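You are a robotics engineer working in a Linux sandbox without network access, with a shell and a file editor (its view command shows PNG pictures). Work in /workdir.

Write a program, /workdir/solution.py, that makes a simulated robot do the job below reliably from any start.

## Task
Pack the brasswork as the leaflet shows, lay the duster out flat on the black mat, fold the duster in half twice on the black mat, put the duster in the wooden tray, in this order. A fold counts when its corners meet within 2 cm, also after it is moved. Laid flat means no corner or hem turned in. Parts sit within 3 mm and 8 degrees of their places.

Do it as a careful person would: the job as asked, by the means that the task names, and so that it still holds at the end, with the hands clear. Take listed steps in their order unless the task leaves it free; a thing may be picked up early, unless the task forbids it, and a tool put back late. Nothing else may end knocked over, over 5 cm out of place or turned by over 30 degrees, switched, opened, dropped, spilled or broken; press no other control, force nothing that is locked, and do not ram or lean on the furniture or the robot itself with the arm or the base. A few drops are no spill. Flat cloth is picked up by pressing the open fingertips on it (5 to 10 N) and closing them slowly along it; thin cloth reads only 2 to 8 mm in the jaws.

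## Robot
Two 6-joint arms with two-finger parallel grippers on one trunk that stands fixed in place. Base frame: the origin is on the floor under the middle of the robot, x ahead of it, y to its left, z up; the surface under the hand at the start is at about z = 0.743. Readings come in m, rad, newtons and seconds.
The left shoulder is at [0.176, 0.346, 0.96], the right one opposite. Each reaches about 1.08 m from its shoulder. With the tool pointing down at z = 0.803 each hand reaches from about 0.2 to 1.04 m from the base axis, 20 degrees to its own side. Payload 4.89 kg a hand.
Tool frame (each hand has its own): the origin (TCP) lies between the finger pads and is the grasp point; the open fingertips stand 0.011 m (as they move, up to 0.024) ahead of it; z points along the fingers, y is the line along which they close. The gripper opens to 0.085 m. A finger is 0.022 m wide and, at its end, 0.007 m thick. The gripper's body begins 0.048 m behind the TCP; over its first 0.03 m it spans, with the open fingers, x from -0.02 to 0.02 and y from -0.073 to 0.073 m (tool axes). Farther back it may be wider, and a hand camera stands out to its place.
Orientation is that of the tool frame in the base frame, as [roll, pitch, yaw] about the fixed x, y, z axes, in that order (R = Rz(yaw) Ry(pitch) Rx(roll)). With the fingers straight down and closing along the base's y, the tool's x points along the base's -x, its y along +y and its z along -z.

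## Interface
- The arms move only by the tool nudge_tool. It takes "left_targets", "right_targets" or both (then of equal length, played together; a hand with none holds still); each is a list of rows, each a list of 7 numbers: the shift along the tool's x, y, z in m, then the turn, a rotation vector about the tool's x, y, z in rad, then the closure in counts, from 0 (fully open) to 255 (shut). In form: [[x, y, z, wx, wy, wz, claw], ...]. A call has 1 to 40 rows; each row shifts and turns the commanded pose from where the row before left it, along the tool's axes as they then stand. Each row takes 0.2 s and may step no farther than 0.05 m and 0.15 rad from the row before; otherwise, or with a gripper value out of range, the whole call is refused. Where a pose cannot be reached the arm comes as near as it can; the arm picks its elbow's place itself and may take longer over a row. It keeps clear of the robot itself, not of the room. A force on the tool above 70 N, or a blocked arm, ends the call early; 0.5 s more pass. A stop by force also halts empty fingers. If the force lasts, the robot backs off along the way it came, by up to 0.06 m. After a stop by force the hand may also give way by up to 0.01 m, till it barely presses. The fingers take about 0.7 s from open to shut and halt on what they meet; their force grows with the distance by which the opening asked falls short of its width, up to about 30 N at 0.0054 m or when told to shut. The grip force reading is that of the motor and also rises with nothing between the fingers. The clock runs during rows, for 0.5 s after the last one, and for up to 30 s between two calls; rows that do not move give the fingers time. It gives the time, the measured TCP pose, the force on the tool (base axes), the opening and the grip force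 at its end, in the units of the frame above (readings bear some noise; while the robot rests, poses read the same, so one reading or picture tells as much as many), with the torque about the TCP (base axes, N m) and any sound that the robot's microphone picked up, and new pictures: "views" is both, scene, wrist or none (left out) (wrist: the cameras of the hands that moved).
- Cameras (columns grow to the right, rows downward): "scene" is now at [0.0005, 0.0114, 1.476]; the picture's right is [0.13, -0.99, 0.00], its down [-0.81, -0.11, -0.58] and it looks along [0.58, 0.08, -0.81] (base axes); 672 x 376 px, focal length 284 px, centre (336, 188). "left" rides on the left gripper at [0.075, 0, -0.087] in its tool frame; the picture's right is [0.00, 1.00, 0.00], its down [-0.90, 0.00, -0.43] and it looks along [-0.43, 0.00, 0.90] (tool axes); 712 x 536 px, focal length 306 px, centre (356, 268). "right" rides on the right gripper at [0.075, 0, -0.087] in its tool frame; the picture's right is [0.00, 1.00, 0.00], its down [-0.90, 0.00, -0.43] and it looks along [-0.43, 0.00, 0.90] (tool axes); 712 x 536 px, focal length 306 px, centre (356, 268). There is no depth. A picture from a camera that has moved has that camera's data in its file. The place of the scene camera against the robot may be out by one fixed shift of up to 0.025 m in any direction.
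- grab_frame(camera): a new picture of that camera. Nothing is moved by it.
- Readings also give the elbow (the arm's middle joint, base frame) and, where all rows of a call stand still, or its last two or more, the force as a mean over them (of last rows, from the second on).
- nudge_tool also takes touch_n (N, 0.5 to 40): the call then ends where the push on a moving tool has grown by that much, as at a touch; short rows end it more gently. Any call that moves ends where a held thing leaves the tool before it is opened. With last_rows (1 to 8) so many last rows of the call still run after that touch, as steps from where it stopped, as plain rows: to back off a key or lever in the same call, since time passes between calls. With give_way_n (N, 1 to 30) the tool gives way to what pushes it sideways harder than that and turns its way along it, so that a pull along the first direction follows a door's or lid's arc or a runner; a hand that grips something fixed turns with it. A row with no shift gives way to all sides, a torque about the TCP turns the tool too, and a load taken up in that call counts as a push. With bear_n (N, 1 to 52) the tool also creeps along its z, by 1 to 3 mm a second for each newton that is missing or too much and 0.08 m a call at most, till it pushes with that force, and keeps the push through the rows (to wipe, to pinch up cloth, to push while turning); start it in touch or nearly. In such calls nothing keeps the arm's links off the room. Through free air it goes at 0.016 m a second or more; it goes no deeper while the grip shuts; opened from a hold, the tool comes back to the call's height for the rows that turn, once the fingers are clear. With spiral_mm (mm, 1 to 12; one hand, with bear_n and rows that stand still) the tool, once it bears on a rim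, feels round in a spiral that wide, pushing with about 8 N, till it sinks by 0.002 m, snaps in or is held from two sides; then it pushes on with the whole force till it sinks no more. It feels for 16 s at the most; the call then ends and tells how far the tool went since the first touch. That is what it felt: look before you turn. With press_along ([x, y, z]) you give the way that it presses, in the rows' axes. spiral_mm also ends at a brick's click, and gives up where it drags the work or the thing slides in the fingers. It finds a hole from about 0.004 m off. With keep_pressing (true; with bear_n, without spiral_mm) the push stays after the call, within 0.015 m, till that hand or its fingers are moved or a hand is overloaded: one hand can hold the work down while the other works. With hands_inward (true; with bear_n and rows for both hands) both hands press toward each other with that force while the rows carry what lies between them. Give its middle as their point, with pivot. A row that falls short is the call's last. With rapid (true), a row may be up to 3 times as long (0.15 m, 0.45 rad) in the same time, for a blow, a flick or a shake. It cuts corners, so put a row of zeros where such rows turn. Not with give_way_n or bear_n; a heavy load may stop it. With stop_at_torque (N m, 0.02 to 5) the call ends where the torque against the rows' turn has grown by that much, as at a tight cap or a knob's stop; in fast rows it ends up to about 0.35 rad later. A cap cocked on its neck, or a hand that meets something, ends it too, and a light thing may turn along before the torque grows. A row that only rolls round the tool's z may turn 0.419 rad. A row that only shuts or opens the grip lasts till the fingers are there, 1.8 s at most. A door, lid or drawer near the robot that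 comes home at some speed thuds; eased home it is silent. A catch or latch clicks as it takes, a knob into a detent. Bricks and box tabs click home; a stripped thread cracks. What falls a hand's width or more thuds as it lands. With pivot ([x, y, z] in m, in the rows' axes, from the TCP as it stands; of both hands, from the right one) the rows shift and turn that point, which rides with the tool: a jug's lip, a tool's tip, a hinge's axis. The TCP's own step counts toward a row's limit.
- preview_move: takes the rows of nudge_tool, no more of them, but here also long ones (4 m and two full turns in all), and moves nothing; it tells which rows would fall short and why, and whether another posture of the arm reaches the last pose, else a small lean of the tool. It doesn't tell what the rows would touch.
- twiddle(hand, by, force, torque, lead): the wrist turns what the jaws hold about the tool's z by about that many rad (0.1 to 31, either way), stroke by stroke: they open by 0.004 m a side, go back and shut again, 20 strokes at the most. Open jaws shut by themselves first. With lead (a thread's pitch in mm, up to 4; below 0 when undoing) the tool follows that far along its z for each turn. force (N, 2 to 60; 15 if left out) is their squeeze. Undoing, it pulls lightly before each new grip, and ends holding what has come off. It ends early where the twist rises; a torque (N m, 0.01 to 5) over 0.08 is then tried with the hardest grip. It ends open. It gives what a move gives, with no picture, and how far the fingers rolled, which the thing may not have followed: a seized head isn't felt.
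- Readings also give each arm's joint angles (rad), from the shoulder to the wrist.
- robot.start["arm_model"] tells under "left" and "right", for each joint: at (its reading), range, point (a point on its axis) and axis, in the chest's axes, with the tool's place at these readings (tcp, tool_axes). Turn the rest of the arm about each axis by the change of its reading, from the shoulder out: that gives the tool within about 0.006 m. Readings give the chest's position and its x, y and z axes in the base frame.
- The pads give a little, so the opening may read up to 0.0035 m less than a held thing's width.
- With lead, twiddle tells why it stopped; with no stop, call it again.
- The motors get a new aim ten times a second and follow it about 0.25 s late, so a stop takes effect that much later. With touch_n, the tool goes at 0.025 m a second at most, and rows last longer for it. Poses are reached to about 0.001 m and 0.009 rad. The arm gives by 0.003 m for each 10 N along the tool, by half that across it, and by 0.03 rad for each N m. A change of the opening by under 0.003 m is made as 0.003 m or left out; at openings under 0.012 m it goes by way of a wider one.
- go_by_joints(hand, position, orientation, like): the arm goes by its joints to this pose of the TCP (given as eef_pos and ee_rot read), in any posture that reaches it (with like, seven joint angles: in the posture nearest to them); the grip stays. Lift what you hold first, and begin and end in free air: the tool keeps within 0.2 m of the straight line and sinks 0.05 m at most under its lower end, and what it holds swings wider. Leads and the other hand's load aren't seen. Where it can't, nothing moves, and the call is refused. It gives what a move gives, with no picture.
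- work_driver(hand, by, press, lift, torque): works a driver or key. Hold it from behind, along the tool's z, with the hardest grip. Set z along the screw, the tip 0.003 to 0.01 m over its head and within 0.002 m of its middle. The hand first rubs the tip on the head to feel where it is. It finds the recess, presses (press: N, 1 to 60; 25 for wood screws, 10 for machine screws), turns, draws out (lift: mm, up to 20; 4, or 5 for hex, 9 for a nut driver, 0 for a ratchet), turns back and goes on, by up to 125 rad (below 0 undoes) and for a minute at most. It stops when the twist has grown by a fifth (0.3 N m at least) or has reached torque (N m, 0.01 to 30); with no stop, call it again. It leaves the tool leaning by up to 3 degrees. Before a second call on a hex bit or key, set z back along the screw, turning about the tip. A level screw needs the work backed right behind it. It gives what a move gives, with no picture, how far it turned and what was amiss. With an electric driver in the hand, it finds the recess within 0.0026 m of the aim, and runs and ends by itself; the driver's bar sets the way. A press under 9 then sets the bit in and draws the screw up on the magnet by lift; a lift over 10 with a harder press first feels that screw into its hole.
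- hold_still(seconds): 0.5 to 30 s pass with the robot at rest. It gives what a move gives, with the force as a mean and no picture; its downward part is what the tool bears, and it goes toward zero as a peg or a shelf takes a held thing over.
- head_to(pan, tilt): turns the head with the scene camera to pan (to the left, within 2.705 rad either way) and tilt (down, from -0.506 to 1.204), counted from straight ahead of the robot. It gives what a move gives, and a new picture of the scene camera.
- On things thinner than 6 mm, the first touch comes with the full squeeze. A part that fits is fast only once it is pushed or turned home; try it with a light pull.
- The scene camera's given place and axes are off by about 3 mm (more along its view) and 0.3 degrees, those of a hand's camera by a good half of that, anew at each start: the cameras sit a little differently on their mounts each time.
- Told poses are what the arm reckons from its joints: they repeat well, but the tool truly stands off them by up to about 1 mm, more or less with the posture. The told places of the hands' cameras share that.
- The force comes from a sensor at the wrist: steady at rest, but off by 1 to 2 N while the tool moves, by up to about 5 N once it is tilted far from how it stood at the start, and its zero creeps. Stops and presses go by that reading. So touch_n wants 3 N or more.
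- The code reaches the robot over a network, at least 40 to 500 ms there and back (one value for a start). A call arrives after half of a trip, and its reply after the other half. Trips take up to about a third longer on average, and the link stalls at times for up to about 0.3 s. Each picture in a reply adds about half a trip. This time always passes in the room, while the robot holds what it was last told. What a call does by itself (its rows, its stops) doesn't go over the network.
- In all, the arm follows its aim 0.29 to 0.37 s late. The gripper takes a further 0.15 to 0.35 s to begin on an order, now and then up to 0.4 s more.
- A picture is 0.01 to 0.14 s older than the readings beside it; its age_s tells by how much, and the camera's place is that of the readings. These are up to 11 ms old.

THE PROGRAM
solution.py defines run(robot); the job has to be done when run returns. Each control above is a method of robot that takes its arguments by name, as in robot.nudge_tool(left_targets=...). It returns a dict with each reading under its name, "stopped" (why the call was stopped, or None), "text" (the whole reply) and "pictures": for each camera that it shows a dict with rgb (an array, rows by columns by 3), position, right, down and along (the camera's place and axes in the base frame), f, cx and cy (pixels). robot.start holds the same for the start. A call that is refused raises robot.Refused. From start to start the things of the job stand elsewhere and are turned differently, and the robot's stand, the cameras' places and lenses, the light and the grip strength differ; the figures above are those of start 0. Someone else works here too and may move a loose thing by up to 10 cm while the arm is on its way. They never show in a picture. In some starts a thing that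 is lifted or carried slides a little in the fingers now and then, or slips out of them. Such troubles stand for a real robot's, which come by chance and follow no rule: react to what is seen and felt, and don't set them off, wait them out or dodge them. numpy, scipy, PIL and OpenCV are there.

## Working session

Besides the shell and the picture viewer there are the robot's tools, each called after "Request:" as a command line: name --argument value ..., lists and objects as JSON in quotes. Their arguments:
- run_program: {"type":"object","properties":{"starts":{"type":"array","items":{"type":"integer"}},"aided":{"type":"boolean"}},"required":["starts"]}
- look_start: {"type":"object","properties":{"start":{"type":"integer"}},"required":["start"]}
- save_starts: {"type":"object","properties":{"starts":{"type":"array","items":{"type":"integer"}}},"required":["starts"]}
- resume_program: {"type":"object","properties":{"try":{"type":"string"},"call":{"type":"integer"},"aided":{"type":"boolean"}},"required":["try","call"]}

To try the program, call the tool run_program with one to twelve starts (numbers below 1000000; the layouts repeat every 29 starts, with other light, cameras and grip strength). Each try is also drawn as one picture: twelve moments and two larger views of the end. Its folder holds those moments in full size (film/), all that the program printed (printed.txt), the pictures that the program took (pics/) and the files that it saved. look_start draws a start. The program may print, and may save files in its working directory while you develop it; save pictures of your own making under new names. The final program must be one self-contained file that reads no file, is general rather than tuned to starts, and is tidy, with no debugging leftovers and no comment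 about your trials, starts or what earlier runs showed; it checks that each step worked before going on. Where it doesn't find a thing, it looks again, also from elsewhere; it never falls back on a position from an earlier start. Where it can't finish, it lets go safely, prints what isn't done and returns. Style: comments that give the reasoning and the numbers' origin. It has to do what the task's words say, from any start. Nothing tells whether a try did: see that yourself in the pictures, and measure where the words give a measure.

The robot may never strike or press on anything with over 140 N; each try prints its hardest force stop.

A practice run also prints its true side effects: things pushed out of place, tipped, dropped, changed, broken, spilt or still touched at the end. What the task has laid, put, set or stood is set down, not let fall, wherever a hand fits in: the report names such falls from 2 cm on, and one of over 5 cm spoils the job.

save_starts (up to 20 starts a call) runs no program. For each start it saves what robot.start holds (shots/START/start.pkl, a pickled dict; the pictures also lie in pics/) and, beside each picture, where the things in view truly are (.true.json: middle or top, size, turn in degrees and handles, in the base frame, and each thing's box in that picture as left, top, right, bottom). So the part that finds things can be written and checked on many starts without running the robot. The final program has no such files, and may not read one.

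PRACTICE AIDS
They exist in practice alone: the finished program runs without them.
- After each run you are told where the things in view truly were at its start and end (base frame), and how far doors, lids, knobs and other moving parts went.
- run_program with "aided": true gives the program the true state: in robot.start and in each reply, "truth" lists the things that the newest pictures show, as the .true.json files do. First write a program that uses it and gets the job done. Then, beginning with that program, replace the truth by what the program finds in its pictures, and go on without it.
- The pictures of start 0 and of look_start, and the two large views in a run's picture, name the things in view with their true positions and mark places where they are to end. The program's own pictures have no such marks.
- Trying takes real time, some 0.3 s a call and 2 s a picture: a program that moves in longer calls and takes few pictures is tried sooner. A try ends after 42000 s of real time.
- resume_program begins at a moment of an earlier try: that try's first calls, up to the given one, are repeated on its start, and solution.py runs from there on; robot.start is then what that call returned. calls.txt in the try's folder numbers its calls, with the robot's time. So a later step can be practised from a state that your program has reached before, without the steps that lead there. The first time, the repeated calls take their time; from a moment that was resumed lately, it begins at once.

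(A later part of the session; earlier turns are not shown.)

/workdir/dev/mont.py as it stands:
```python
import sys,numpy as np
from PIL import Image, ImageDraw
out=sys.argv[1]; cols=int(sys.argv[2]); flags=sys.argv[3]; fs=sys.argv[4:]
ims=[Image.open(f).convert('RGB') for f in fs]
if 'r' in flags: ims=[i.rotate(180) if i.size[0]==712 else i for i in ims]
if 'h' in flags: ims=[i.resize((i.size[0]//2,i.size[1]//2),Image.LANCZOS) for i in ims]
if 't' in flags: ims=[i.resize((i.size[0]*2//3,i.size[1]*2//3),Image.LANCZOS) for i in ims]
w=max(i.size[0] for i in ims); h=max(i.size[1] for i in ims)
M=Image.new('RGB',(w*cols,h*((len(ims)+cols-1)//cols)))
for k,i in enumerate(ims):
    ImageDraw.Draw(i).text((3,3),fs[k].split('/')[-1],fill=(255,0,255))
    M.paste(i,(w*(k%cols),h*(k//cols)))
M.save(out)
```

```bash
cd /workdir; cut -c1-230 runs/011_start30/log.txt | head -150
```

```text
  #1 nudge_tool  L[5] [0.5494 0.5007 1.0901] F[-0.3, 0.0, -0.7] gap 0.0852 t=1.8
  #2 grab_frame {'camera': 'left'}
FIND_BLOCK carrying block [0.6688 0.4964 0.74  ] yaw 0.002 m 0.87 (err mm [-1.2  1.4  0. ] tilt 0 yaw -90.0) 
  #3 nudge_tool  L[15] [0.6727 0.4512 0.8749] F[-0.1, 0.2, -0.3] gap 0.0852 t=5.9
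  #4 grab_frame {'camera': 'left'}
REFIT_BLOCK carrying block [0.6703 0.4961 0.7396] yaw 0.001 m 0.96 (err mm [ 0.3  1.1 -0.4] tilt 0 yaw -90.0) 
  #5 nudge_tool  L[13] [0.7135 0.4966 0.875 ] F[0.0, -0.3, -0.1] gap 0.0852 t=9.7
  #6 grab_frame {'camera': 'left'}
REFIT_BLOCK carrying block [0.6695 0.4954 0.7402] yaw 0.002 m 0.93 (err mm [-0.5  0.4  0.2] tilt 0 yaw -90.0) 
  #7 nudge_tool  L[13] [0.672  0.5406 0.8746] F[0.8, -0.6, -0.4] gap 0.0852 t=13.6
  #8 grab_frame {'camera': 'left'}
REFIT_BLOCK carrying block [0.6707 0.495  0.7393] yaw 0.001 m 0.96 (err mm [ 0.7  0.  -0.7] tilt 0 yaw -90.0) 
CALIBRATE None (array([-0.0007,  0.0002, -0.0003]), 'carrying block [0.6704 0.4956 0.74  ] yaw 0.002 m 0.00 (err mm [0.4 0.6 0. ] tilt 0 yaw -90.0)')
  #9 nudge_tool  L[14] [0.6709 0.5559 1.0901] F[0.0, 0.6, -1.2] gap 0.0852 t=17.7
  #10 grab_frame {'camera': 'left'}
REFIT_BLOCK carrying block [0.67   0.4961 0.74  ] yaw 0.003 m 0.93 (err mm [0.  1.1 0. ] tilt 0 yaw -90.0) 
FIND_PARTS [engine lamp [0.4814 0.574  0.74  ] yaw 2.756 m 0.87 (err mm [-0.   0.6  0. ] tilt 0 yaw -112.0); engine lamp [0.6321 0.6368 0.74  ] yaw 2.032 m 0.80 (err mm [-0.6  3.1  0. ] tilt 0 yaw 27.0); safety valve [0.4722 0.479
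  #11 nudge_tool  L[13] [0.631  0.6371 0.8502] F[-0.8, -0.2, -0.2] gap 0.0465 t=23.0
  #12 grab_frame {'camera': 'left'}
  #13 nudge_tool  L[27] [0.6335 0.6373 0.8504] F[-0.4, -0.1, 0.2] gap 0.0465 t=29.7
  #14 grab_frame {'camera': 'left'}
CLOSE_LOOK engine lamp [0.6317 0.6374 0.74  ] yaw -1.106 m 0.80 (err mm [0.4 1.  0. ] tilt 0 yaw 27.0) 
  #15 nudge_tool  L[1] [0.6317 0.6371 0.8383] F[-0.2, -0.8, 0.0] gap 0.0465 t=31.1
  #16 nudge_tool {'touch_n': 8} L[6] [0.6313 0.6375 0.7885] F[0.5, -0.3, -0.2] gap 0.0465 t=34.1
  #17 nudge_tool  L[3] [0.6313 0.6375 0.7886] F[1.0, -0.3, -0.2] gap 0.0321 t=36.5
  #18 nudge_tool  L[1] [0.6313 0.6375 0.7886] F[0.8, -0.7, 0.0] gap 0.0321 t=38.1
PICK engine lamp [0.0002 0.     0.0486] yaw 0.000 m 0.00 
CARRY_HEIGHT 0.7860 
  #19 nudge_tool  L[2] [0.6312 0.6374 0.8346] F[0.1, 0.4, -1.5] gap 0.0321 t=39.3
  #20 nudge_tool  L[18] [0.6986 0.5555 0.834 ] F[-0.1, 0.5, -0.6] gap 0.0321 t=43.6
  #21 grab_frame {'camera': 'left'}
HELD_LOOK engine lamp [0.6988 0.5557 0.7845] yaw -3.141 m 0.62 (err mm [ 2.6  0.6 -0.5] tilt 1 yaw -90.0) 
REFIT_BLOCK carrying block [0.6701 0.4961 0.74  ] yaw 0.003 m 0.87 (err mm [0.1 1.1 0. ] tilt 0 yaw -90.0) 
  #22 nudge_tool  L[4] [0.6989 0.5558 0.8155] F[0.1, -0.3, -0.7] gap 0.0321 t=45.7
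  #23 nudge_tool  L[2] [0.6989 0.5558 0.8156] F[0.2, -0.1, -0.9] gap 0.0321 t=46.9
  #24 nudge_tool  L[2] [0.6982 0.5543 0.8152] F[0.2, -0.3, -0.3] gap 0.0321 t=48.0
  #25 nudge_tool  L[2] [0.6992 0.5559 0.8151] F[-0.3, -0.7, -1.3] gap 0.0321 t=49.2
  #26 nudge_tool {'touch_n': 5} L[7] [0.6985 0.5557 0.7967] F[0.5, 0.1, 0.1] gap 0.0321 t=51.3 STOP: stopped in row 7 (left hand): the force on the tool changed by as much as was asked; the commanded pose now li
  #27 nudge_tool  L[2] [0.6985 0.5558 0.7967] F[0.9, 0.4, -0.5] gap 0.0423 t=52.9
  #28 nudge_tool  L[3] [0.6983 0.5548 0.8654] F[0.2, -0.2, -0.7] gap 0.0423 t=54.2
INSERT np.True_ [([0.48, 0.574, 0.773], -112.0, 0), ([0.695, 0.556, 0.781], -90.0, 0)]
  #29 nudge_tool  L[8] [0.4812 0.5746 0.8501] F[0.5, -0.6, -0.2] gap 0.0465 t=56.6
  #30 grab_frame {'camera': 'left'}
CLOSE_LOOK engine lamp [0.4828 0.5741 0.74  ] yaw 2.758 m 0.87 (err mm [1.4 0.6 0. ] tilt 0 yaw -112.0) 
  #31 nudge_tool  L[1] [0.4831 0.5744 0.8378] F[0.3, -0.3, -0.6] gap 0.0465 t=58.1
  #32 nudge_tool {'touch_n': 8} L[6] [0.4829 0.5739 0.7887] F[0.4, 0.4, 0.1] gap 0.0465 t=61.0
  #33 nudge_tool  L[3] [0.4829 0.574  0.7888] F[-0.4, 0.6, 0.1] gap 0.0321 t=62.8
  #34 nudge_tool  L[1] [0.4829 0.574  0.7888] F[-0.2, 0.2, 0.1] gap 0.0321 t=64.4
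PICK engine lamp [0.0005 0.0001 0.0488] yaw -0.000 m 0.00 
CARRY_HEIGHT 0.7860 
  #35 nudge_tool  L[2] [0.4827 0.5739 0.8347] F[1.0, -0.1, -1.3] gap 0.0321 t=65.6
  #36 nudge_tool  L[10] [0.6997 0.4358 0.8334] F[0.4, 0.1, 0.1] gap 0.0321 t=68.3
  #37 grab_frame {'camera': 'left'}
HELD_LOOK engine lamp [0.7009 0.4358 0.7832] yaw -3.135 m 0.70 (err mm [ 2.7 -0.2 -0.8] tilt 0 yaw -89.0) 
REFIT_BLOCK carrying block [0.6699 0.4953 0.74  ] yaw 0.006 m 0.86 (err mm [-0.1  0.3  0. ] tilt 0 yaw -90.0) 
  #38 nudge_tool  L[4] [0.6982 0.4359 0.8158] F[-0.1, -0.1, -1.2] gap 0.0321 t=70.5
  #39 nudge_tool  L[2] [0.6982 0.4358 0.8159] F[-0.3, -0.1, -1.2] gap 0.0321 t=71.6
  #40 nudge_tool  L[2] [0.6991 0.435  0.8163] F[0.0, 0.2, -1.2] gap 0.0321 t=72.8
  #41 nudge_tool  L[2] [0.6991 0.4361 0.816 ] F[0.5, 0.2, -1.2] gap 0.0321 t=74.0
  #42 nudge_tool {'touch_n': 5} L[7] [0.6995 0.4361 0.7969] F[1.1, -0.5, -0.4] gap 0.0321 t=76.1 STOP: stopped in row 7 (left hand): the force on the tool changed by as much as was asked; the commanded pose now li
  #43 nudge_tool  L[2] [0.699  0.436  0.7969] F[0.6, 0.2, -1.0] gap 0.0423 t=77.5
  #44 nudge_tool  L[3] [0.6985 0.4358 0.8653] F[0.4, 0.0, 0.1] gap 0.0423 t=78.8
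INSERT np.True_ [([0.696, 0.436, 0.781], -90.0, 0), ([0.695, 0.556, 0.781], -90.0, 0)]
  #45 nudge_tool  L[9] [0.4732 0.4789 0.8504] F[-0.6, -0.1, -0.4] gap 0.0453 t=81.4
  #46 grab_frame {'camera': 'left'}
CLOSE_LOOK safety valve [0.4725 0.4798 0.74  ] yaw 0.000 m 0.78 (err mm [0.5 0.8 0. ] tilt 0 yaw -158.0) 
  #47 nudge_tool  L[1] [0.472  0.4799 0.8298] F[-0.3, 0.0, 0.9] gap 0.0453 t=82.8
  #48 nudge_tool {'touch_n': 8} L[4] [0.4722 0.48   0.8001] F[0.0, 0.2, 0.0] gap 0.0453 t=85.0
  #49 nudge_tool  L[3] [0.4722 0.48   0.8001] F[0.1, -0.5, 0.3] gap 0.0297 t=86.5
  #50 nudge_tool  L[1] [0.4722 0.48   0.8001] F[0.2, 0.0, 0.0] gap 0.0297 t=87.5
PICK safety valve [-0.0003 -0.      0.0601] yaw -0.000 m 0.00 
CARRY_HEIGHT 0.7880 
  #51 nudge_tool  L[2] [0.4726 0.4803 0.8481] F[0.4, 0.7, -1.1] gap 0.0297 t=88.6
  #52 nudge_tool  L[10] [0.6983 0.4961 0.8453] F[0.0, -0.5, -1.5] gap 0.0297 t=91.4
  #53 grab_frame {'camera': 'left'}
HELD_LOOK safety valve [0.7016 0.4962 0.7822] yaw -3.138 m 0.09 up [-0.0247 -0.0011  0.9997] (err mm [ 2.9  0.1 -2.8] tilt 0 yaw -157.0) 
REFIT_BLOCK carrying block [0.6699 0.4955 0.74  ] yaw 0.006 m 0.82 (err mm [-0.1  0.5  0. ] tilt 0 yaw -90.0) 
  #54 nudge_tool  L[4] [0.6981 0.4963 0.8271] F[0.4, -0.2, -1.3] gap 0.0297 t=93.5
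  #55 nudge_tool  L[2] [0.6984 0.4953 0.8268] F[0.4, 0.3, -1.2] gap 0.0297 t=94.6
  #56 nudge_tool  L[2] [0.6984 0.4953 0.8269] F[0.2, 0.2, -1.2] gap 0.0297 t=95.8
  #57 nudge_tool  L[2] [0.6984 0.4953 0.8269] F[0.0, 0.2, -0.7] gap 0.0297 t=96.9
  #58 nudge_tool {'touch_n': 5} L[7] [0.6978 0.4955 0.8083] F[0.3, -0.2, 0.3] gap 0.0297 t=99.0 STOP: stopped in row 7 (left hand): the force on the tool changed by as much as was asked; the commanded pose now li
  #59 nudge_tool  L[2] [0.6978 0.4955 0.8083] F[0.5, -0.3, 0.0] gap 0.0417 t=100.5
  #60 nudge_tool  L[2] [0.6978 0.4954 0.8649] F[-0.1, -0.5, -0.6] gap 0.0417 t=101.7
INSERT np.True_ [([0.697, 0.495, 0.777], -157.0, 0)]
  #61 nudge_tool  L[9] [0.528  0.7034 0.8493] F[-0.1, 0.1, -1.1] gap 0.0417 t=104.3
  #62 grab_frame {'camera': 'left'}
CLOSE_LOOK grease cup [0.5294 0.7032 0.74  ] yaw 0.000 m 0.70 (err mm [0.4 1.2 0. ] tilt 0 yaw -57.0) 
  #63 nudge_tool  L[1] [0.529  0.703  0.8084] F[-0.2, -0.6, -0.3] gap 0.0417 t=105.7
  #64 nudge_tool {'touch_n': 8} L[4] [0.53   0.7032 0.7844] F[0.5, -0.2, -0.1] gap 0.0417 t=107.6
  #65 nudge_tool  L[3] [0.5301 0.7032 0.7845] F[1.1, -0.4, -0.5] gap 0.0285 t=109.3
  #66 nudge_tool  L[1] [0.5301 0.7032 0.7845] F[1.0, -0.3, -0.3] gap 0.0285 t=111.0
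PICK grease cup [0.0007 0.     0.0445] yaw -0.000 m 0.00 
CARRY_HEIGHT 0.8030 
  #67 nudge_tool  L[3] [0.5299 0.7027 0.8476] F[0.0, 0.4, -0.7] gap 0.0177 t=112.3 STOP: stopped in row 3 (left hand): the held thing left the tool; the commanded pose is now the measured one
  #68 nudge_tool  L[9] [0.641  0.5556 0.8304] F[0.0, 0.2, -1.0] gap 0.0000 t=114.9
  #69 grab_frame {'camera': 'left'}
HELD_LOOK grease cup [ 15.4382   0.4937 -14.4711] yaw 0.005 m -0.50 up [ 0.4487 -0.0022 -0.8937] 
REFIT_BLOCK carrying block [0.6698 0.4961 0.74  ] yaw 0.010 m 0.53 (err mm [-0.2  1.1  0. ] tilt 0 yaw -90.0) 
  #70 nudge_tool  L[4] [0.6409 0.5553 0.8118] F[-0.3, 0.1, -0.1] gap 0.0000 t=116.9
  #71 nudge_tool {'touch_n': 5} L[7] [0.6411 0.5556 0.7857] F[0.6, -0.6, 0.0] gap 0.0000 t=119.0
  #72 nudge_tool  L[2] [0.6412 0.5555 0.7874] F[-2.2, -1.2, 7.2] gap 0.0339 t=120.8 STOP: stopped in row 2 (left hand): the force on the tool passed its limit at 70 N (the readings are from after the 
  #73 nudge_tool  L[3] [0.6411 0.5562 0.8622] F[0.5, 0.5, -1.6] gap 0.0396 t=122.1
INSERT np.True_ [([0.566, 0.459, 0.758], 110.0, 0), ([0.512, 0.707, 0.758], -55.0, 0)]
  #74 nudge_tool  L[9] [0.5665 0.4589 0.8503] F[0.8, 0.1, 0.0] gap 0.0432 t=124.7
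  #75 grab_frame {'camera': 'left'}
CLOSE_LOOK grease cup [0.567 0.46  0.74 ] yaw 0.000 m 0.86 (err mm [1. 1. 0.] tilt 0 yaw 110.0) 
  #76 nudge_tool  L[1] [0.5669 0.4604 0.8075] F[0.4, -1.0, 0.7] gap 0.0432 t=126.2
  #77 nudge_tool {'touch_n': 8} L[4] [0.567  0.4603 0.7851] F[0.4, 0.5, -0.5] gap 0.0432 t=128.0
  #78 nudge_tool  L[3] [0.567  0.4601 0.7852] F[0.5, 0.5, -0.4] gap 0.0288 t=130.4
  #79 nudge_tool  L[1] [0.567  0.4601 0.7852] F[0.4, 0.2, -0.6] gap 0.0288 t=132.0
PICK grease cup [ 0.0002 -0.0001  0.0452] yaw 0.000 m 0.00 
CARRY_HEIGHT 0.8030 
  #80 nudge_tool  L[3] [0.5675 0.4601 0.8487] F[0.2, -0.2, -1.7] gap 0.0288 t=133.4
  #81 nudge_tool  L[8] [0.6404 0.4349 0.8311] F[0.5, 0.2, -0.3] gap 0.0288 t=135.8
  #82 grab_frame {'camera': 'left'}
HELD_LOOK grease cup [0.6748 0.4342 0.699 ] yaw 3.139 m 0.22 up [0.5419 0.0021 0.8404] (err mm [ 45.5  -0.7 -89.9] tilt 0 yaw 73.0) 
REFIT_BLOCK carrying block [0.6691 0.4948 0.74  ] yaw 0.008 m 0.49 (err mm [-0.9  0.8  0. ] tilt 0 yaw -90.0) 
  #83 nudge_tool  L[4] [0.6403 0.4361 0.8117] F[0.4, -0.7, -1.0] gap 0.0288 t=137.8
  #84 nudge_tool  L[2] [0.6415 0.4355 0.8123] F[0.3, 0.0, -0.2] gap 0.0288 t=139.0
  #85 nudge_tool  L[2] [0.6404 0.4353 0.8121] F[0.1, 0.5, -0.8] gap 0.0288 t=140.2
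  #86 nudge_tool  L[2] [0.6404 0.4352 0.8121] F[0.2, 0.6, -0.6] gap 0.0288 t=141.3
  #87 nudge_tool {'touch_n': 5} L[7] [0.6412 0.4357 0.7932] F[0.2, -0.4, 0.9] gap 0.0288 t=143.4 STOP: stopped in row 7 (left hand): the force on the tool changed by as much as was asked; the commanded pose now li
  #88 nudge_tool  L[2] [0.6411 0.4357 0.7932] F[0.3, 0.2, 0.2] gap 0.0396 t=145.0
  #89 nudge_tool  L[3] [0.6405 0.4356 0.8651] F[0.3, 0.7, -0.8] gap 0.0396 t=146.3
INSERT np.True_ [([0.64, 0.435, 0.766], 73.0, 0), ([0.512, 0.707, 0.758], -55.0, 0)]
  #90 nudge_tool  L[6] [0.5498 0.4004 0.8498] F[0.5, -0.1, 0.1] gap 0.0324 t=148.3
  #91 grab_frame {'camera': 'left'}
CLOSE_LOOK whistle [0.5497 0.4006 0.74  ] yaw 0.000 m 0.83 (err mm [0.7 0.6 0.5] tilt 0 yaw 80.0) 
  #92 nudge_tool  L[1] [0.5499 0.4005 0.8472] F[0.6, 0.1, 0.2] gap 0.0324 t=149.7
  #93 nudge_tool {'touch_n': 8} L[6] [0.5497 0.4005 0.8043] F[0.2, -0.3, 0.1] gap 0.0324 t=152.3
  #94 nudge_tool  L[3] [0.5498 0.4006 0.8044] F[0.6, -0.5, -0.2] gap 0.0177 t=154.1
  #95 nudge_tool  L[1] [0.5498 0.4006 0.8044] F[0.4, -0.3, -0.3] gap 0.0177 t=155.1
PICK whistle [0.0004 0.0002 0.0644] yaw -0.000 m 0.00 
CARRY_HEIGHT 0.7860 
  #96 nudge_tool  L[2] [0.5499 0.4006 0.85  ] F[0.4, -1.2, -1.9] gap 0.0177 t=156.2
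  #97 nudge_tool  L[7] [0.6413 0.4949 0.8507] F[-0.5, -0.4, -0.5] gap 0.0177 t=158.4
  #98 grab_frame {'camera': 'left'}
HELD_LOOK whistle [0.6506 0.4951 0.7776] yaw 3.138 m 0.79 (err mm [ 9.5 -0.1 -8.9] tilt 0 yaw 79.0) 
REFIT_BLOCK carrying block [0.6695 0.4956 0.74  ] yaw 0.005 m 0.40 (err mm [-0.5  0.6  0. ] tilt 0 yaw -90.0) 
  #99 nudge_tool  L[4] [0.64   0.4956 0.8312] F[0.1, -0.5, -0.7] gap 0.0177 t=160.5
  #100 nudge_tool  L[2] [0.6412 0.4957 0.8313] F[0.4, -0.5, -0.6] gap 0.0177 t=161.6
  #101 nudge_tool  L[2] [0.6401 0.4956 0.8309] F[0.3, -0.3, -0.7] gap 0.0177 t=162.8
  #102 nudge_tool  L[2] [0.6401 0.4956 0.8309] F[0.4, -0.2, -0.6] gap 0.0177 t=164.0
  #103 nudge_tool {'touch_n': 5} L[7] [0.6408 0.4956 0.8127] F[0.0, -0.3, 1.1] gap 0.0177 t=166.1 STOP: stopped in row 7 (left hand): the force on the tool changed by as much as was asked; the commanded pose now li
  #104 nudge_tool  L[2] [0.6408 0.4956 0.8127] F[-0.1, 0.1, 0.0] gap 0.0279 t=167.6
  #105 nudge_tool  L[2] [0.6405 0.4954 0.8649] F[0.8, -0.7, -0.3] gap 0.0279 t=168.8
INSERT np.True_ [([0.64, 0.495, 0.785], 80.0, 0)]
  #106 nudge_tool  L[4] [0.7006 0.4961 0.9295] F[0.5, 0.1, -0.2] gap 0.0852 t=170.3
  #107 grab_frame {'camera': 'left'}
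```

```bash
cd /workdir; for s in 31 38; do echo == $s; grep -vE 'grab_frame|REFIT|CARRY' runs/011_start$s/log.txt | sed 's/nudge_tool//; s/the commanded pose.*//' | awk '/STOP|PICK|INSERT|FIND_PARTS|HELD|CLOSE|spiral|NOTE|INSPECT/' | cut -c1-200 | head -48; done; ls runs/011_start30/pics | grep png | tr '\n' ' '; sed -n 1,30p runs/011_start31/printed.txt | cut -c1-200
```

```text
== 31
FIND_PARTS [engine lamp [0.4624 0.3744 0.74  ] yaw -1.442 m 0.84 (err mm [-0.4 -0.1  0. ] tilt 0 yaw 7.0); engine lamp [0.4331 0.4404 0.74  ] yaw -0.887 m 0.79 (err mm [-1.   0.2  0. ] tilt 0 yaw 40.0
CLOSE_LOOK engine lamp [0.4335 0.4412 0.74  ] yaw -0.879 m 0.79 (err mm [-0.5  1.1  0. ] tilt 0 yaw 40.0) 
PICK engine lamp [-0.0003 -0.0001  0.049 ] yaw -0.000 m 0.00 
  #17   L[4] [0.4331 0.4409 0.8719] F[0.0, 0.6, -0.3] gap 0.0212 t=33.3 STOP: stopped in row 4 (left hand): the held thing left the tool; 
HELD_LOOK engine lamp [ 6.3853  0.3874 -5.7141] yaw 0.008 m -0.20 up [ 0.9374  0.0044 -0.3483] 
INSERT np.True_ [([0.463, 0.373, 0.773], 7.0, 0), ([0.485, 0.47, 0.756], -164.0, 90)]
CLOSE_LOOK engine lamp [0.4631 0.3758 0.74  ] yaw -1.449 m 0.84 (err mm [0.3 1.3 0. ] tilt 0 yaw 7.0) 
PICK engine lamp [ 0.0003 -0.0001  0.0495] yaw 0.000 m 0.00 
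HELD_LOOK engine lamp [0.65   0.3354 0.7858] yaw -3.136 m 0.70 (err mm [ 2.7 -0.5 -1.2] tilt 0 yaw -90.0) 
  #40  {'touch_n': 5} L[7] [0.6479 0.3357 0.7973] F[0.8, 0.2, 0.5] gap 0.0320 t=71.9 STOP: stopped in row 7 (left hand): the force on the tool changed by as much as was asked; 
INSERT np.True_ [([0.645, 0.336, 0.781], -90.0, 0), ([0.485, 0.47, 0.756], -164.0, 90)]
CLOSE_LOOK safety valve [0.6093 0.5778 0.74  ] yaw 0.000 m 0.66 (err mm [0.3 0.8 0. ] tilt 0 yaw 143.0) 
PICK safety valve [-0.0001  0.0001  0.0595] yaw -0.000 m 0.00 
HELD_LOOK safety valve [0.6499 0.3949 0.7844] yaw 3.140 m 0.17 up [-0.0196  0.002   0.9998] (err mm [ 2.3  0.  -1.6] tilt 0 yaw 142.0) 
  #53  {'touch_n': 5} L[7] [0.6481 0.3953 0.8075] F[0.5, -0.2, 1.6] gap 0.0292 t=91.8 STOP: stopped in row 7 (left hand): the force on the tool changed by as much as was asked; 
INSERT np.True_ [([0.647, 0.395, 0.777], 142.0, 0)]
CLOSE_LOOK grease cup [0.3966 0.3676 0.74  ] yaw 0.000 m 0.88 (err mm [0.6 0.6 0. ] tilt 0 yaw 4.0) 
PICK grease cup [0.0004 0.0002 0.0451] yaw -0.000 m 0.00 
HELD_LOOK grease cup [0.5976 0.4551 0.771 ] yaw -3.139 m 0.34 up [0.135  0.0004 0.9908] (err mm [ 11.    0.1 -15.2] tilt 0 yaw -10.0) 
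  #66  {'touch_n': 5} L[7] [0.5903 0.4551 0.7933] F[0.3, 0.2, 1.6] gap 0.0284 t=111.5 STOP: stopped in row 7 (left hand): the force on the tool changed by as much as was asked; 
INSERT np.True_ [([0.364, 0.313, 0.758], -40.0, 0), ([0.589, 0.455, 0.766], -11.0, 0)]
CLOSE_LOOK grease cup [0.3636 0.3135 0.74  ] yaw 0.000 m 0.91 (err mm [-0.4  0.5  0. ] tilt 0 yaw -40.0) 
PICK grease cup [ 0.0004 -0.      0.0446] yaw -0.000 m 0.00 
HELD_LOOK grease cup [0.604  0.3337 0.7647] yaw 3.136 m 0.37 up [ 0.1617 -0.0029  0.9868] (err mm [ 14.9  -0.4 -22.5] tilt 0 yaw -40.0) 
  #79  {'touch_n': 5} L[7] [0.5907 0.3351 0.7929] F[0.8, 0.0, 1.6] gap 0.0288 t=130.2 STOP: stopped in row 7 (left hand): the force on the tool changed by as much as was asked; 
INSERT np.True_ [([0.591, 0.335, 0.766], -40.0, 0), ([0.589, 0.455, 0.766], -11.0, 0)]
CLOSE_LOOK whistle [0.5286 0.4592 0.74  ] yaw 0.000 m 0.89 (err mm [-0.4  0.2  0.5] tilt 0 yaw -87.0) 
PICK whistle [-0.0004  0.0004  0.0646] yaw 0.000 m 0.00 
HELD_LOOK whistle [0.5991 0.3949 0.7773] yaw 3.136 m 0.78 (err mm [ 8.9 -0.2 -8.2] tilt 0 yaw -88.0) 
  #92  {'touch_n': 5} L[7] [0.5895 0.395  0.8127] F[0.1, -0.4, 1.2] gap 0.0180 t=148.4 STOP: stopped in row 7 (left hand): the force on the tool changed by as much as was asked; 
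INSERT np.True_ [([0.59, 0.395, 0.785], -87.0, 0)]
INSPECT None {3, 4, 5}
FIND_PARTS [] 
FIND_PARTS [engine lamp [0.4771 0.4665 0.74  ] yaw -2.596 m 0.78 (err mm [-9.2 -4.3 17. ] tilt 90 yaw -164.0)] 
CLOSE_LOOK None 
PICK None 
FIND_PARTS [engine lamp [0.4803 0.4636 0.74  ] yaw 1.132 m 0.59 (err mm [-4.1 -5.  17. ] tilt 90 yaw -164.0)] 
CLOSE_LOOK None 
PICK None 
FIND_PARTS [engine lamp [0.4778 0.4659 0.74  ] yaw -2.541 m 0.60 (err mm [-8.5 -4.9 17. ] tilt 90 yaw -164.0)] 
CLOSE_LOOK None 
PICK None 
FIND_PARTS [engine lamp [0.5079 0.4879 0.74  ] yaw 0.446 m 0.72 (err mm [24.3 18.5 17. ] tilt 90 yaw -164.0)] 
CLOSE_LOOK None 
PICK None 
FIND_PARTS [engine lamp [0.4739 0.4647 0.74  ] yaw -2.614 m 0.62 (err mm [-12.4  -6.1  17. ] tilt 90 yaw -164.0); whistle [0.4968 0.4795 0.74  ] yaw 0.000 m 0.59 (err mm [-93.2  84.5  -7.5] tilt 0 yaw
CLOSE_LOOK None 
PICK None 
== 38
FIND_PARTS [engine lamp [0.4161 0.4372 0.74  ] yaw 0.045 m 0.81 (err mm [-0.4 -0.7  0. ] tilt 0 yaw 93.0); engine lamp [0.4187 0.66   0.74  ] yaw 0.149 m 0.79 (err mm [-0.8  0.2  0. ] tilt 0 yaw 98.0)
CLOSE_LOOK engine lamp [0.4183 0.6595 0.74  ] yaw 0.118 m 0.79 (err mm [-1.2 -0.4  0. ] tilt 0 yaw 98.0) 
PICK engine lamp [ 0.0001 -0.0001  0.0483] yaw 0.000 m 0.00 
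HELD_LOOK engine lamp [0.5484 0.5542 0.7845] yaw 3.133 m 0.65 (err mm [ 2.1 -0.1 -0.5] tilt 0 yaw -90.0) 
  #24  {'touch_n': 5} L[7] [0.548  0.5544 0.8123] F[0.3, -0.5, 1.6] gap 0.0320 t=50.5 STOP: stopped in row 3 (left hand): the force on the tool changed by as much as was asked; 
  #25  {'bear_n': 8, 'spiral_mm': 4} L[3] [0.5485 0.5543 0.7964] F[-0.1, -0.8, 2.1] gap 0.0320 t=54.8 STOP: stopped in row 3 (left hand): it sank and bears again, or is held from two sides; 
INSERT np.True_ [([0.546, 0.554, 0.781], -90.0, 0), ([0.418, 0.438, 0.773], 93.0, 0)]
CLOSE_LOOK engine lamp [0.4162 0.4378 0.74  ] yaw 0.050 m 0.81 (err mm [-0.3 -0.1  0. ] tilt 0 yaw 93.0) 
PICK engine lamp [-0.0003 -0.0001  0.0486] yaw -0.000 m 0.00 
HELD_LOOK engine lamp [0.5483 0.434  0.7853] yaw 3.138 m 0.69 (err mm [ 2.3 -0.2 -0.7] tilt 0 yaw -90.0) 
  #41  {'touch_n': 5} L[7] [0.5477 0.4351 0.8125] F[-0.6, -0.5, 1.5] gap 0.0320 t=86.9 STOP: stopped in row 3 (left hand): the force on the tool changed by as much as was asked; 
  #42  {'bear_n': 8, 'spiral_mm': 4} L[3] [0.5477 0.4341 0.7963] F[-0.4, -0.7, 2.7] gap 0.0320 t=91.7 STOP: stopped in row 3 (left hand): it sank and bears again, or is held from two sides; 
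INSERT np.True_ [([0.546, 0.554, 0.781], -90.0, 0), ([0.545, 0.434, 0.781], -90.0, 0)]
CLOSE_LOOK safety valve [0.3925 0.5672 0.74  ] yaw 0.000 m 0.71 (err mm [ 0.5 -0.8  0. ] tilt 0 yaw 82.0) 
PICK safety valve [-0.0006 -0.0001  0.0607] yaw -0.000 m 0.00 
HELD_LOOK safety valve [0.5494 0.4939 0.7832] yaw 3.138 m 0.16 (err mm [ 2.  -0.1 -1.8] tilt 0 yaw 81.0) 
  #58  {'touch_n': 5} L[7] [0.5472 0.495  0.8084] F[-0.1, 0.0, 1.3] gap 0.0291 t=116.0 STOP: stopped in row 7 (left hand): the force on the tool changed by as much as was asked; 
INSERT np.True_ [([0.547, 0.495, 0.777], 81.0, 0)]
CLOSE_LOOK grease cup [0.3181 0.4774 0.74  ] yaw 0.000 m 0.67 (err mm [ 0.1 -0.6  0. ] tilt 0 yaw -70.0) 
  #64  {'touch_n': 8} L[4] [0.3179 0.4774 0.7994] F[0.1, -0.7, 0.8] gap 0.0444 t=124.7 NOTE: left hand out of reach, approached as far as the arm can: row 2 (row 2: the arm would meet the robot's body
PICK None 
FIND_PARTS [grease cup [0.3171 0.4777 0.74  ] yaw 0.000 m 0.61 (err mm [-0.9 -0.3  0. ] tilt 0 yaw -70.0); grease cup [0.4262 0.4951 0.74  ] yaw 0.000 m 0.94 (err mm [ 0.2 -0.9  0. ] tilt 0 yaw 85.0);
CLOSE_LOOK grease cup [0.3184 0.4774 0.74  ] yaw 0.000 m 0.61 (err mm [ 0.4 -0.6  0. ] tilt 0 yaw -70.0) 
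  #72  {'touch_n': 8} L[4] [0.3181 0.4772 0.7988] F[-0.1, -0.5, 1.1] gap 0.0432 t=137.8 NOTE: left hand out of reach, approached as far as the arm can: row 2 (row 2: the arm would meet the robot's bod
PICK None 
FIND_PARTS [grease cup [0.4251 0.4945 0.74  ] yaw 0.000 m 0.89 (err mm [-0.9 -1.5  0. ] tilt 0 yaw 85.0)] 
CLOSE_LOOK grease cup [0.427  0.4954 0.74  ] yaw 0.000 m 0.89 (err mm [ 1.  -0.6  0. ] tilt 0 yaw 85.0) 
PICK grease cup [ 0.0004 -0.0001  0.0446] yaw 0.000 m 0.00 
HELD_LOOK grease cup [0.4967 0.5547 0.7738] yaw 3.141 m 0.38 up [ 0.1392 -0.0002  0.9903] (err mm [ 10.2  -0.4 -11.3] tilt 0 yaw 85.0) 
  #90  {'touch_n': 5} L[7] [0.4902 0.5551 0.7924] F[-0.1, 0.1, 1.5] gap 0.0288 t=167.3 STOP: stopped in row 7 (left hand): the force on the tool changed by as much as was asked; 
INSERT np.True_ [([0.489, 0.554, 0.766], 84.0, 0), ([0.318, 0.478, 0.758], -70.0, 0)]
FIND_PARTS [grease cup [0.3174 0.4782 0.74  ] yaw 0.000 m 0.63 (err mm [-0.6  0.2  0. ] tilt 0 yaw -70.0); whistle [0.3295 0.4211 0.74  ] yaw 0.000 m 0.76 (err mm [-0.5  0.1  0.5] tilt 0 yaw 167.0)] 
CLOSE_LOOK grease cup [0.3184 0.4775 0.74  ] yaw 0.000 m 0.63 (err mm [ 0.4 -0.5  0. ] tilt 0 yaw -70.0) 
  #98  {'touch_n': 8} L[4] [0.3187 0.478  0.7978] F[0.0, -0.5, 1.6] gap 0.0432 t=180.5 NOTE: left hand out of reach, approached as far as the arm can: row 2 (row 2: the arm would meet the robot's body
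PICK None 
FIND_PARTS [grease cup [0.3166 0.4772 0.74  ] yaw 0.000 m 0.85 (err mm [-1.4 -0.8  0. ] tilt 0 yaw -70.0); whistle [0.3285 0.4203 0.74  ] yaw 0.000 m 0.80 (err mm [-1.5 -0.7  0.5] tilt 0 yaw 167.0)] 
CLOSE_LOOK grease cup [0.3185 0.4771 0.74  ] yaw 0.000 m 0.85 (err mm [ 0.5 -0.9  0. ] tilt 0 yaw -70.0) 
  #106  {'touch_n': 8} L[4] [0.3188 0.4779 0.7986] F[-0.1, -0.8, 1.6] gap 0.0428 t=193.3 NOTE: left hand out of reach, approached as far as the arm can: row 2 (row 2: the arm would meet the robot's bo
PICK None 
FIND_PARTS [] 
FIND_PARTS [grease cup [0.3166 0.4776 0.74  ] yaw 0.000 m 0.71 (err mm [-1.4 -0.4  0. ] tilt 0 yaw -70.0); whistle [0.3284 0.4205 0.74  ] yaw 0.000 m 0.85 (err mm [-1.6 -0.5  0.5] tilt 0 yaw 167.0)] 
CLOSE_LOOK grease cup [0.3183 0.4774 0.74  ] yaw 0.000 m 0.71 (err mm [ 0.3 -0.6  0. ] tilt 0 yaw -70.0) 
  #116  {'touch_n': 8} L[4] [0.3182 0.478  0.7987] F[0.0, -1.2, 1.6] gap 0.0432 t=209.8 NOTE: left hand out of reach, approached as far as the arm can: row 2 (row 2: the arm would meet the robot's bod
PICK None 
FIND_PARTS [grease cup [0.3173 0.4773 0.74  ] yaw 0.000 m 0.61 (err mm [-0.7 -0.7  0. ] tilt 0 yaw -70.0); whistle [0.3289 0.4203 0.74  ] yaw 0.000 m 0.87 (err mm [-1.1 -0.7  0.5] tilt 0 yaw 167.0)] 
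CLOSE_LOOK grease cup [0.3184 0.4774 0.74  ] yaw 0.000 m 0.61 (err mm [ 0.4 -0.6  0. ] tilt 0 yaw -70.0) 
  #124  {'touch_n': 8} L[4] [0.3183 0.4776 0.7987] F[0.2, -0.5, 0.8] gap 0.0428 t=222.6 NOTE: left hand out of reach, approached as far as the arm can: row 2 (row 2: the arm would meet the robot's bod
PICK None 
000_left.png 000_right.png 000_scene.png 002_left.png 005_left.png 007_left.png 010_left.png 012_left.png 015_left.png 018_left.png 027_left.png 038_left.png 047_left.png 058_left.png 066_left.png 078_left.png 086_left.png 094_left.png 102_left.png 113_left.png 121_left.png 131_left.png 134_left.png 136_left.png 138_left.png 140_left.png 143_left.png 145_left.png 147_left.png 150_left.png 152_left.png Traceback (most recent call last):
  File "solution.py", line 804, in run
    try: main(Spy(robot))
         ~~~~^^^^^^^^^^^^
  File "solution.py", line 815, in run
    Packer(Arms(robot)).pack()
    ~~~~~~~~~~~~~~~~~~~~~~~~^^
  File "solution.py", line 551, in pack
    raise Trouble("the parts would not all go into the block")
<run_path>.Trouble: the parts would not all go into the block
```

```bash
cd /workdir; python dev/mont.py dev/m.png 3 rt runs/011_start30/pics/0{21,37,53,82,98}_left.png runs/011_start30/pics/107_left.png
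```

```text
Traceback (most recent call last):
  File "/workdir/dev/mont.py", line 4, in <module>
    ims=[Image.open(f).convert('RGB') for f in fs]
         ~~~~~~~~~~^^^
FileNotFoundError: [Errno 2] No such file or directory: 'runs/011_start30/pics/021_left.png'
```

View /workdir/dev/m.png

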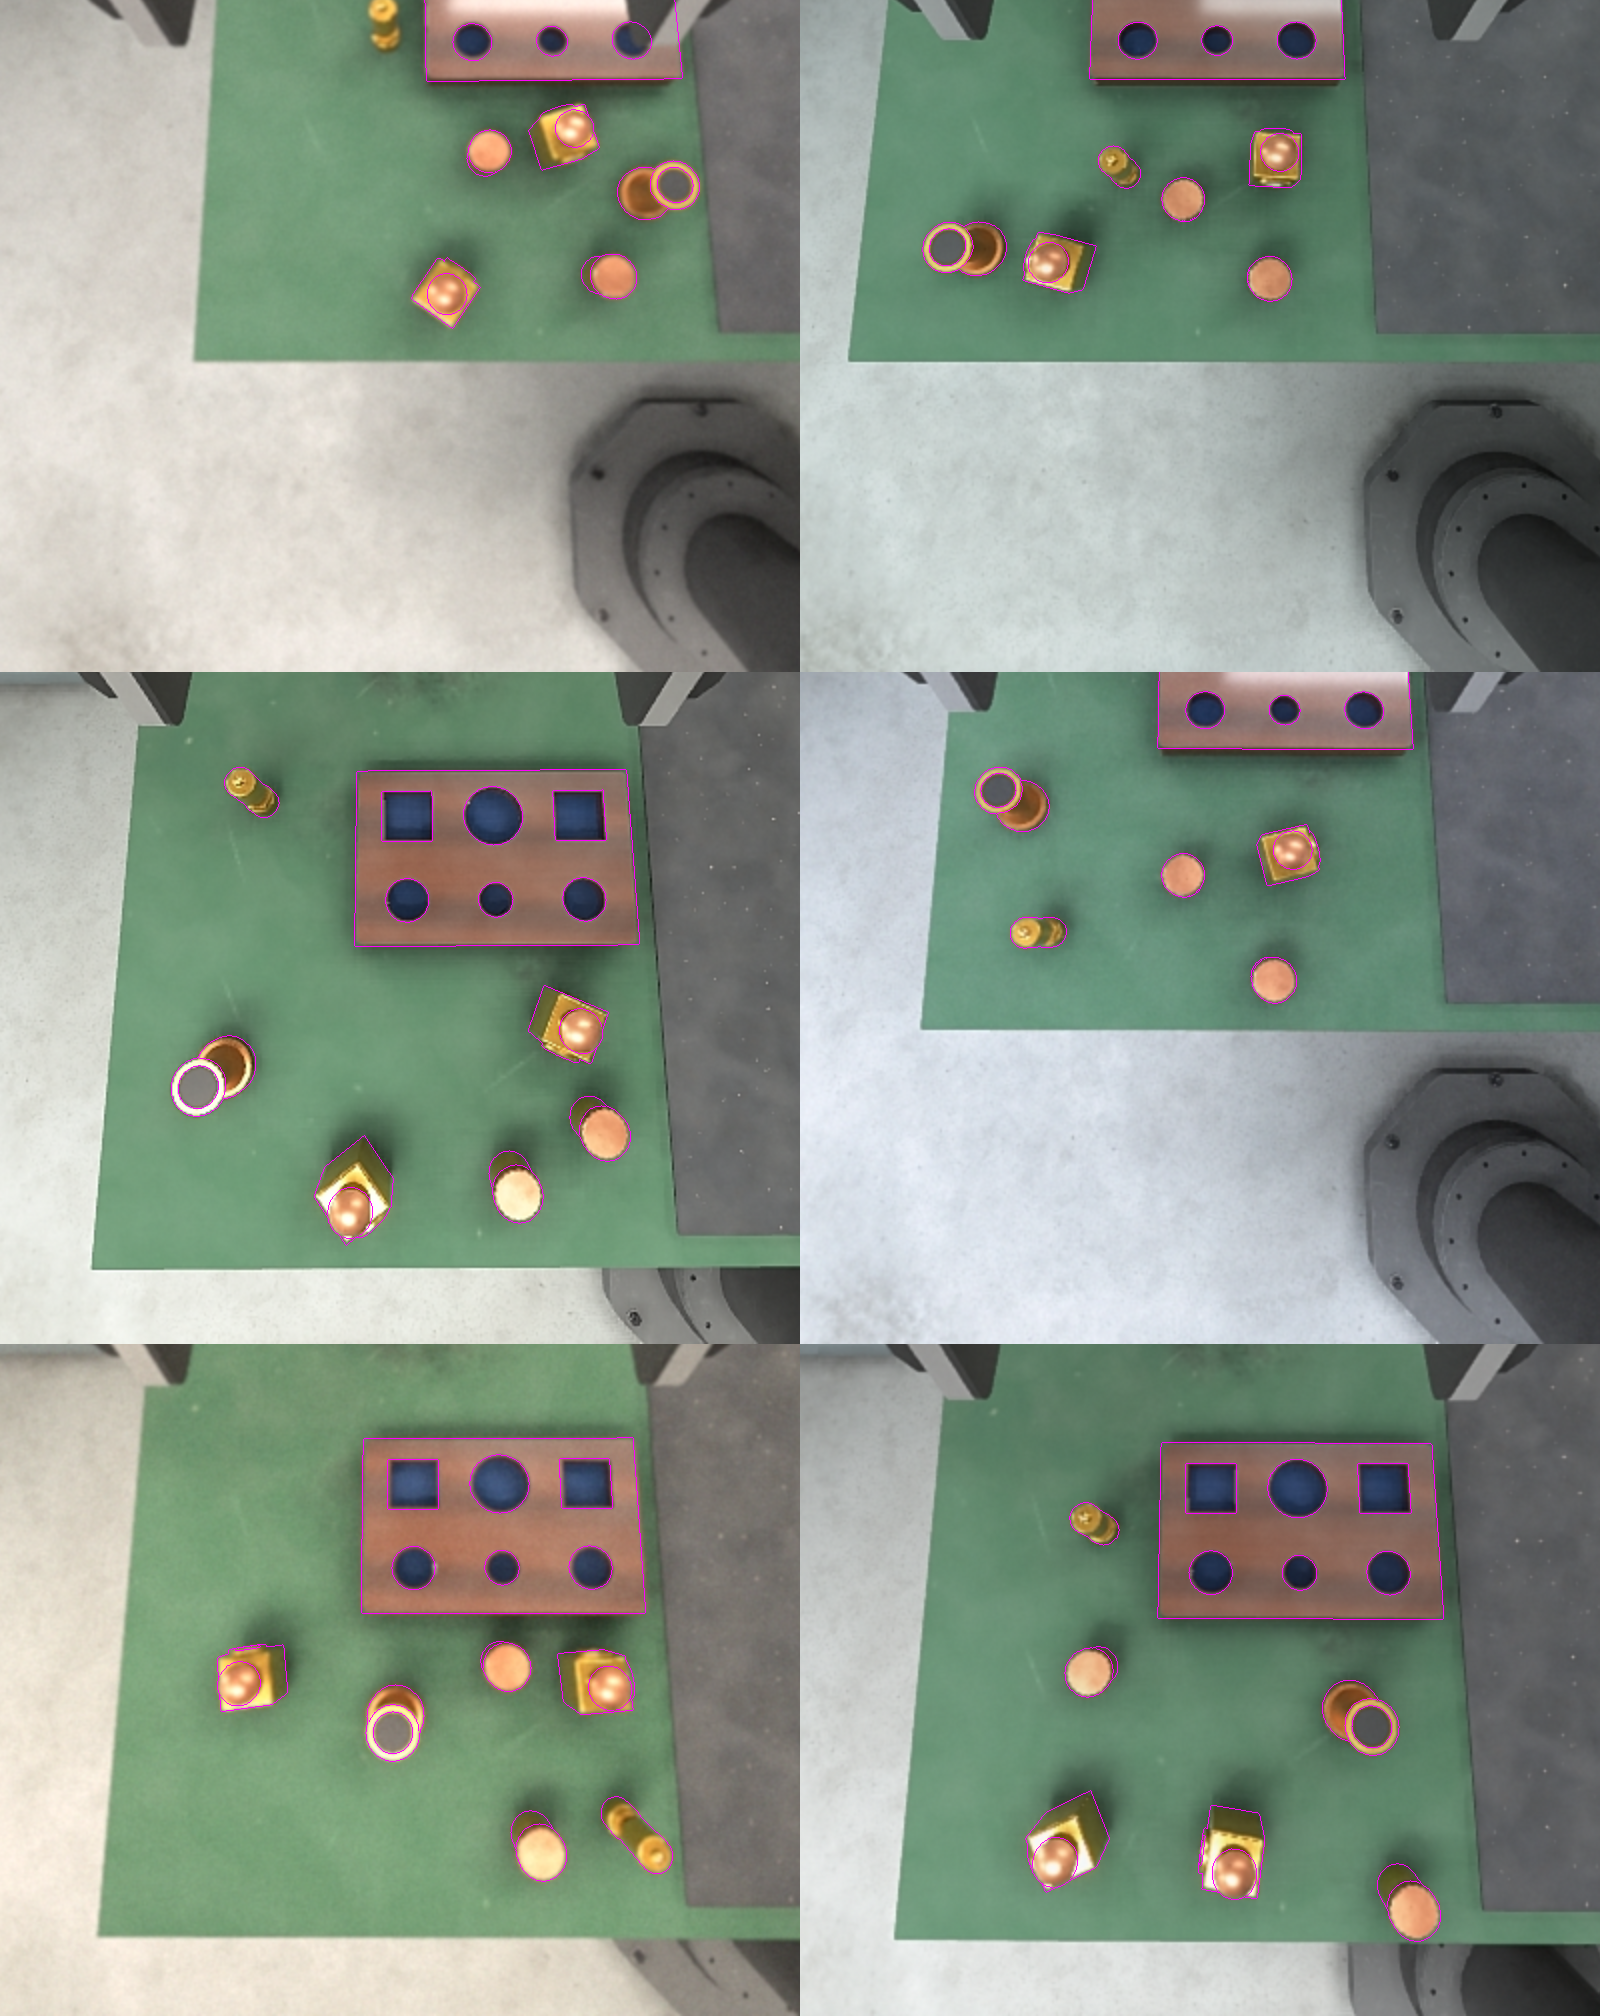

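```bash
cd /workdir; python dev/mont.py dev/m.png 3 rt runs/011_start30/pics/{027,047,066,102,121,131}_left.png; sed -n 20,32p runs/011_start30/calls.txt; grep -m1 NOTE runs/011_start38/log.txt | cut -c100-500; grep -n 'INSPECT' -B6 runs/011_start30/log.txt | cut -c1-160 | head -20
```

```text
20 43.6 s nudge_tool
21 43.7 s grab_frame
22 45.7 s nudge_tool
23 46.9 s nudge_tool
24 48.0 s nudge_tool
25 49.2 s nudge_tool
26 51.3 s nudge_tool
27 52.9 s nudge_tool
28 54.2 s nudge_tool
29 56.6 s nudge_tool
30 56.7 s grab_frame
31 58.1 s nudge_tool
32 61.0 s nudge_tool
TE: left hand out of reach, approached as far as the arm can: row 2 (row 2: the arm would meet the robot's body; short by 0.007 m and 0.0 rad)
152-  #108 nudge_tool  L[6] [0.6953 0.5104 0.9302] F[0.6, -0.3, 0.1] gap 0.0852 t=172.8
153-  #109 grab_frame {'camera': 'left'}
154-REFIT_BLOCK carrying block [0.6698 0.4954 0.74  ] yaw 0.009 m 0.80 (err mm [-0.2  0.4  0. ] tilt 0 yaw -90.0) 
155-  #110 nudge_tool  L[10] [0.6965 0.4811 0.9301] F[0.4, 0.9, -0.5] gap 0.0852 t=176.2
156-  #111 grab_frame {'camera': 'left'}
157-REFIT_BLOCK carrying block [0.6696 0.4954 0.74  ] yaw 0.006 m 0.79 (err mm [-0.4  0.4  0. ] tilt 0 yaw -90.0) 
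158:INSPECT None {5}
```

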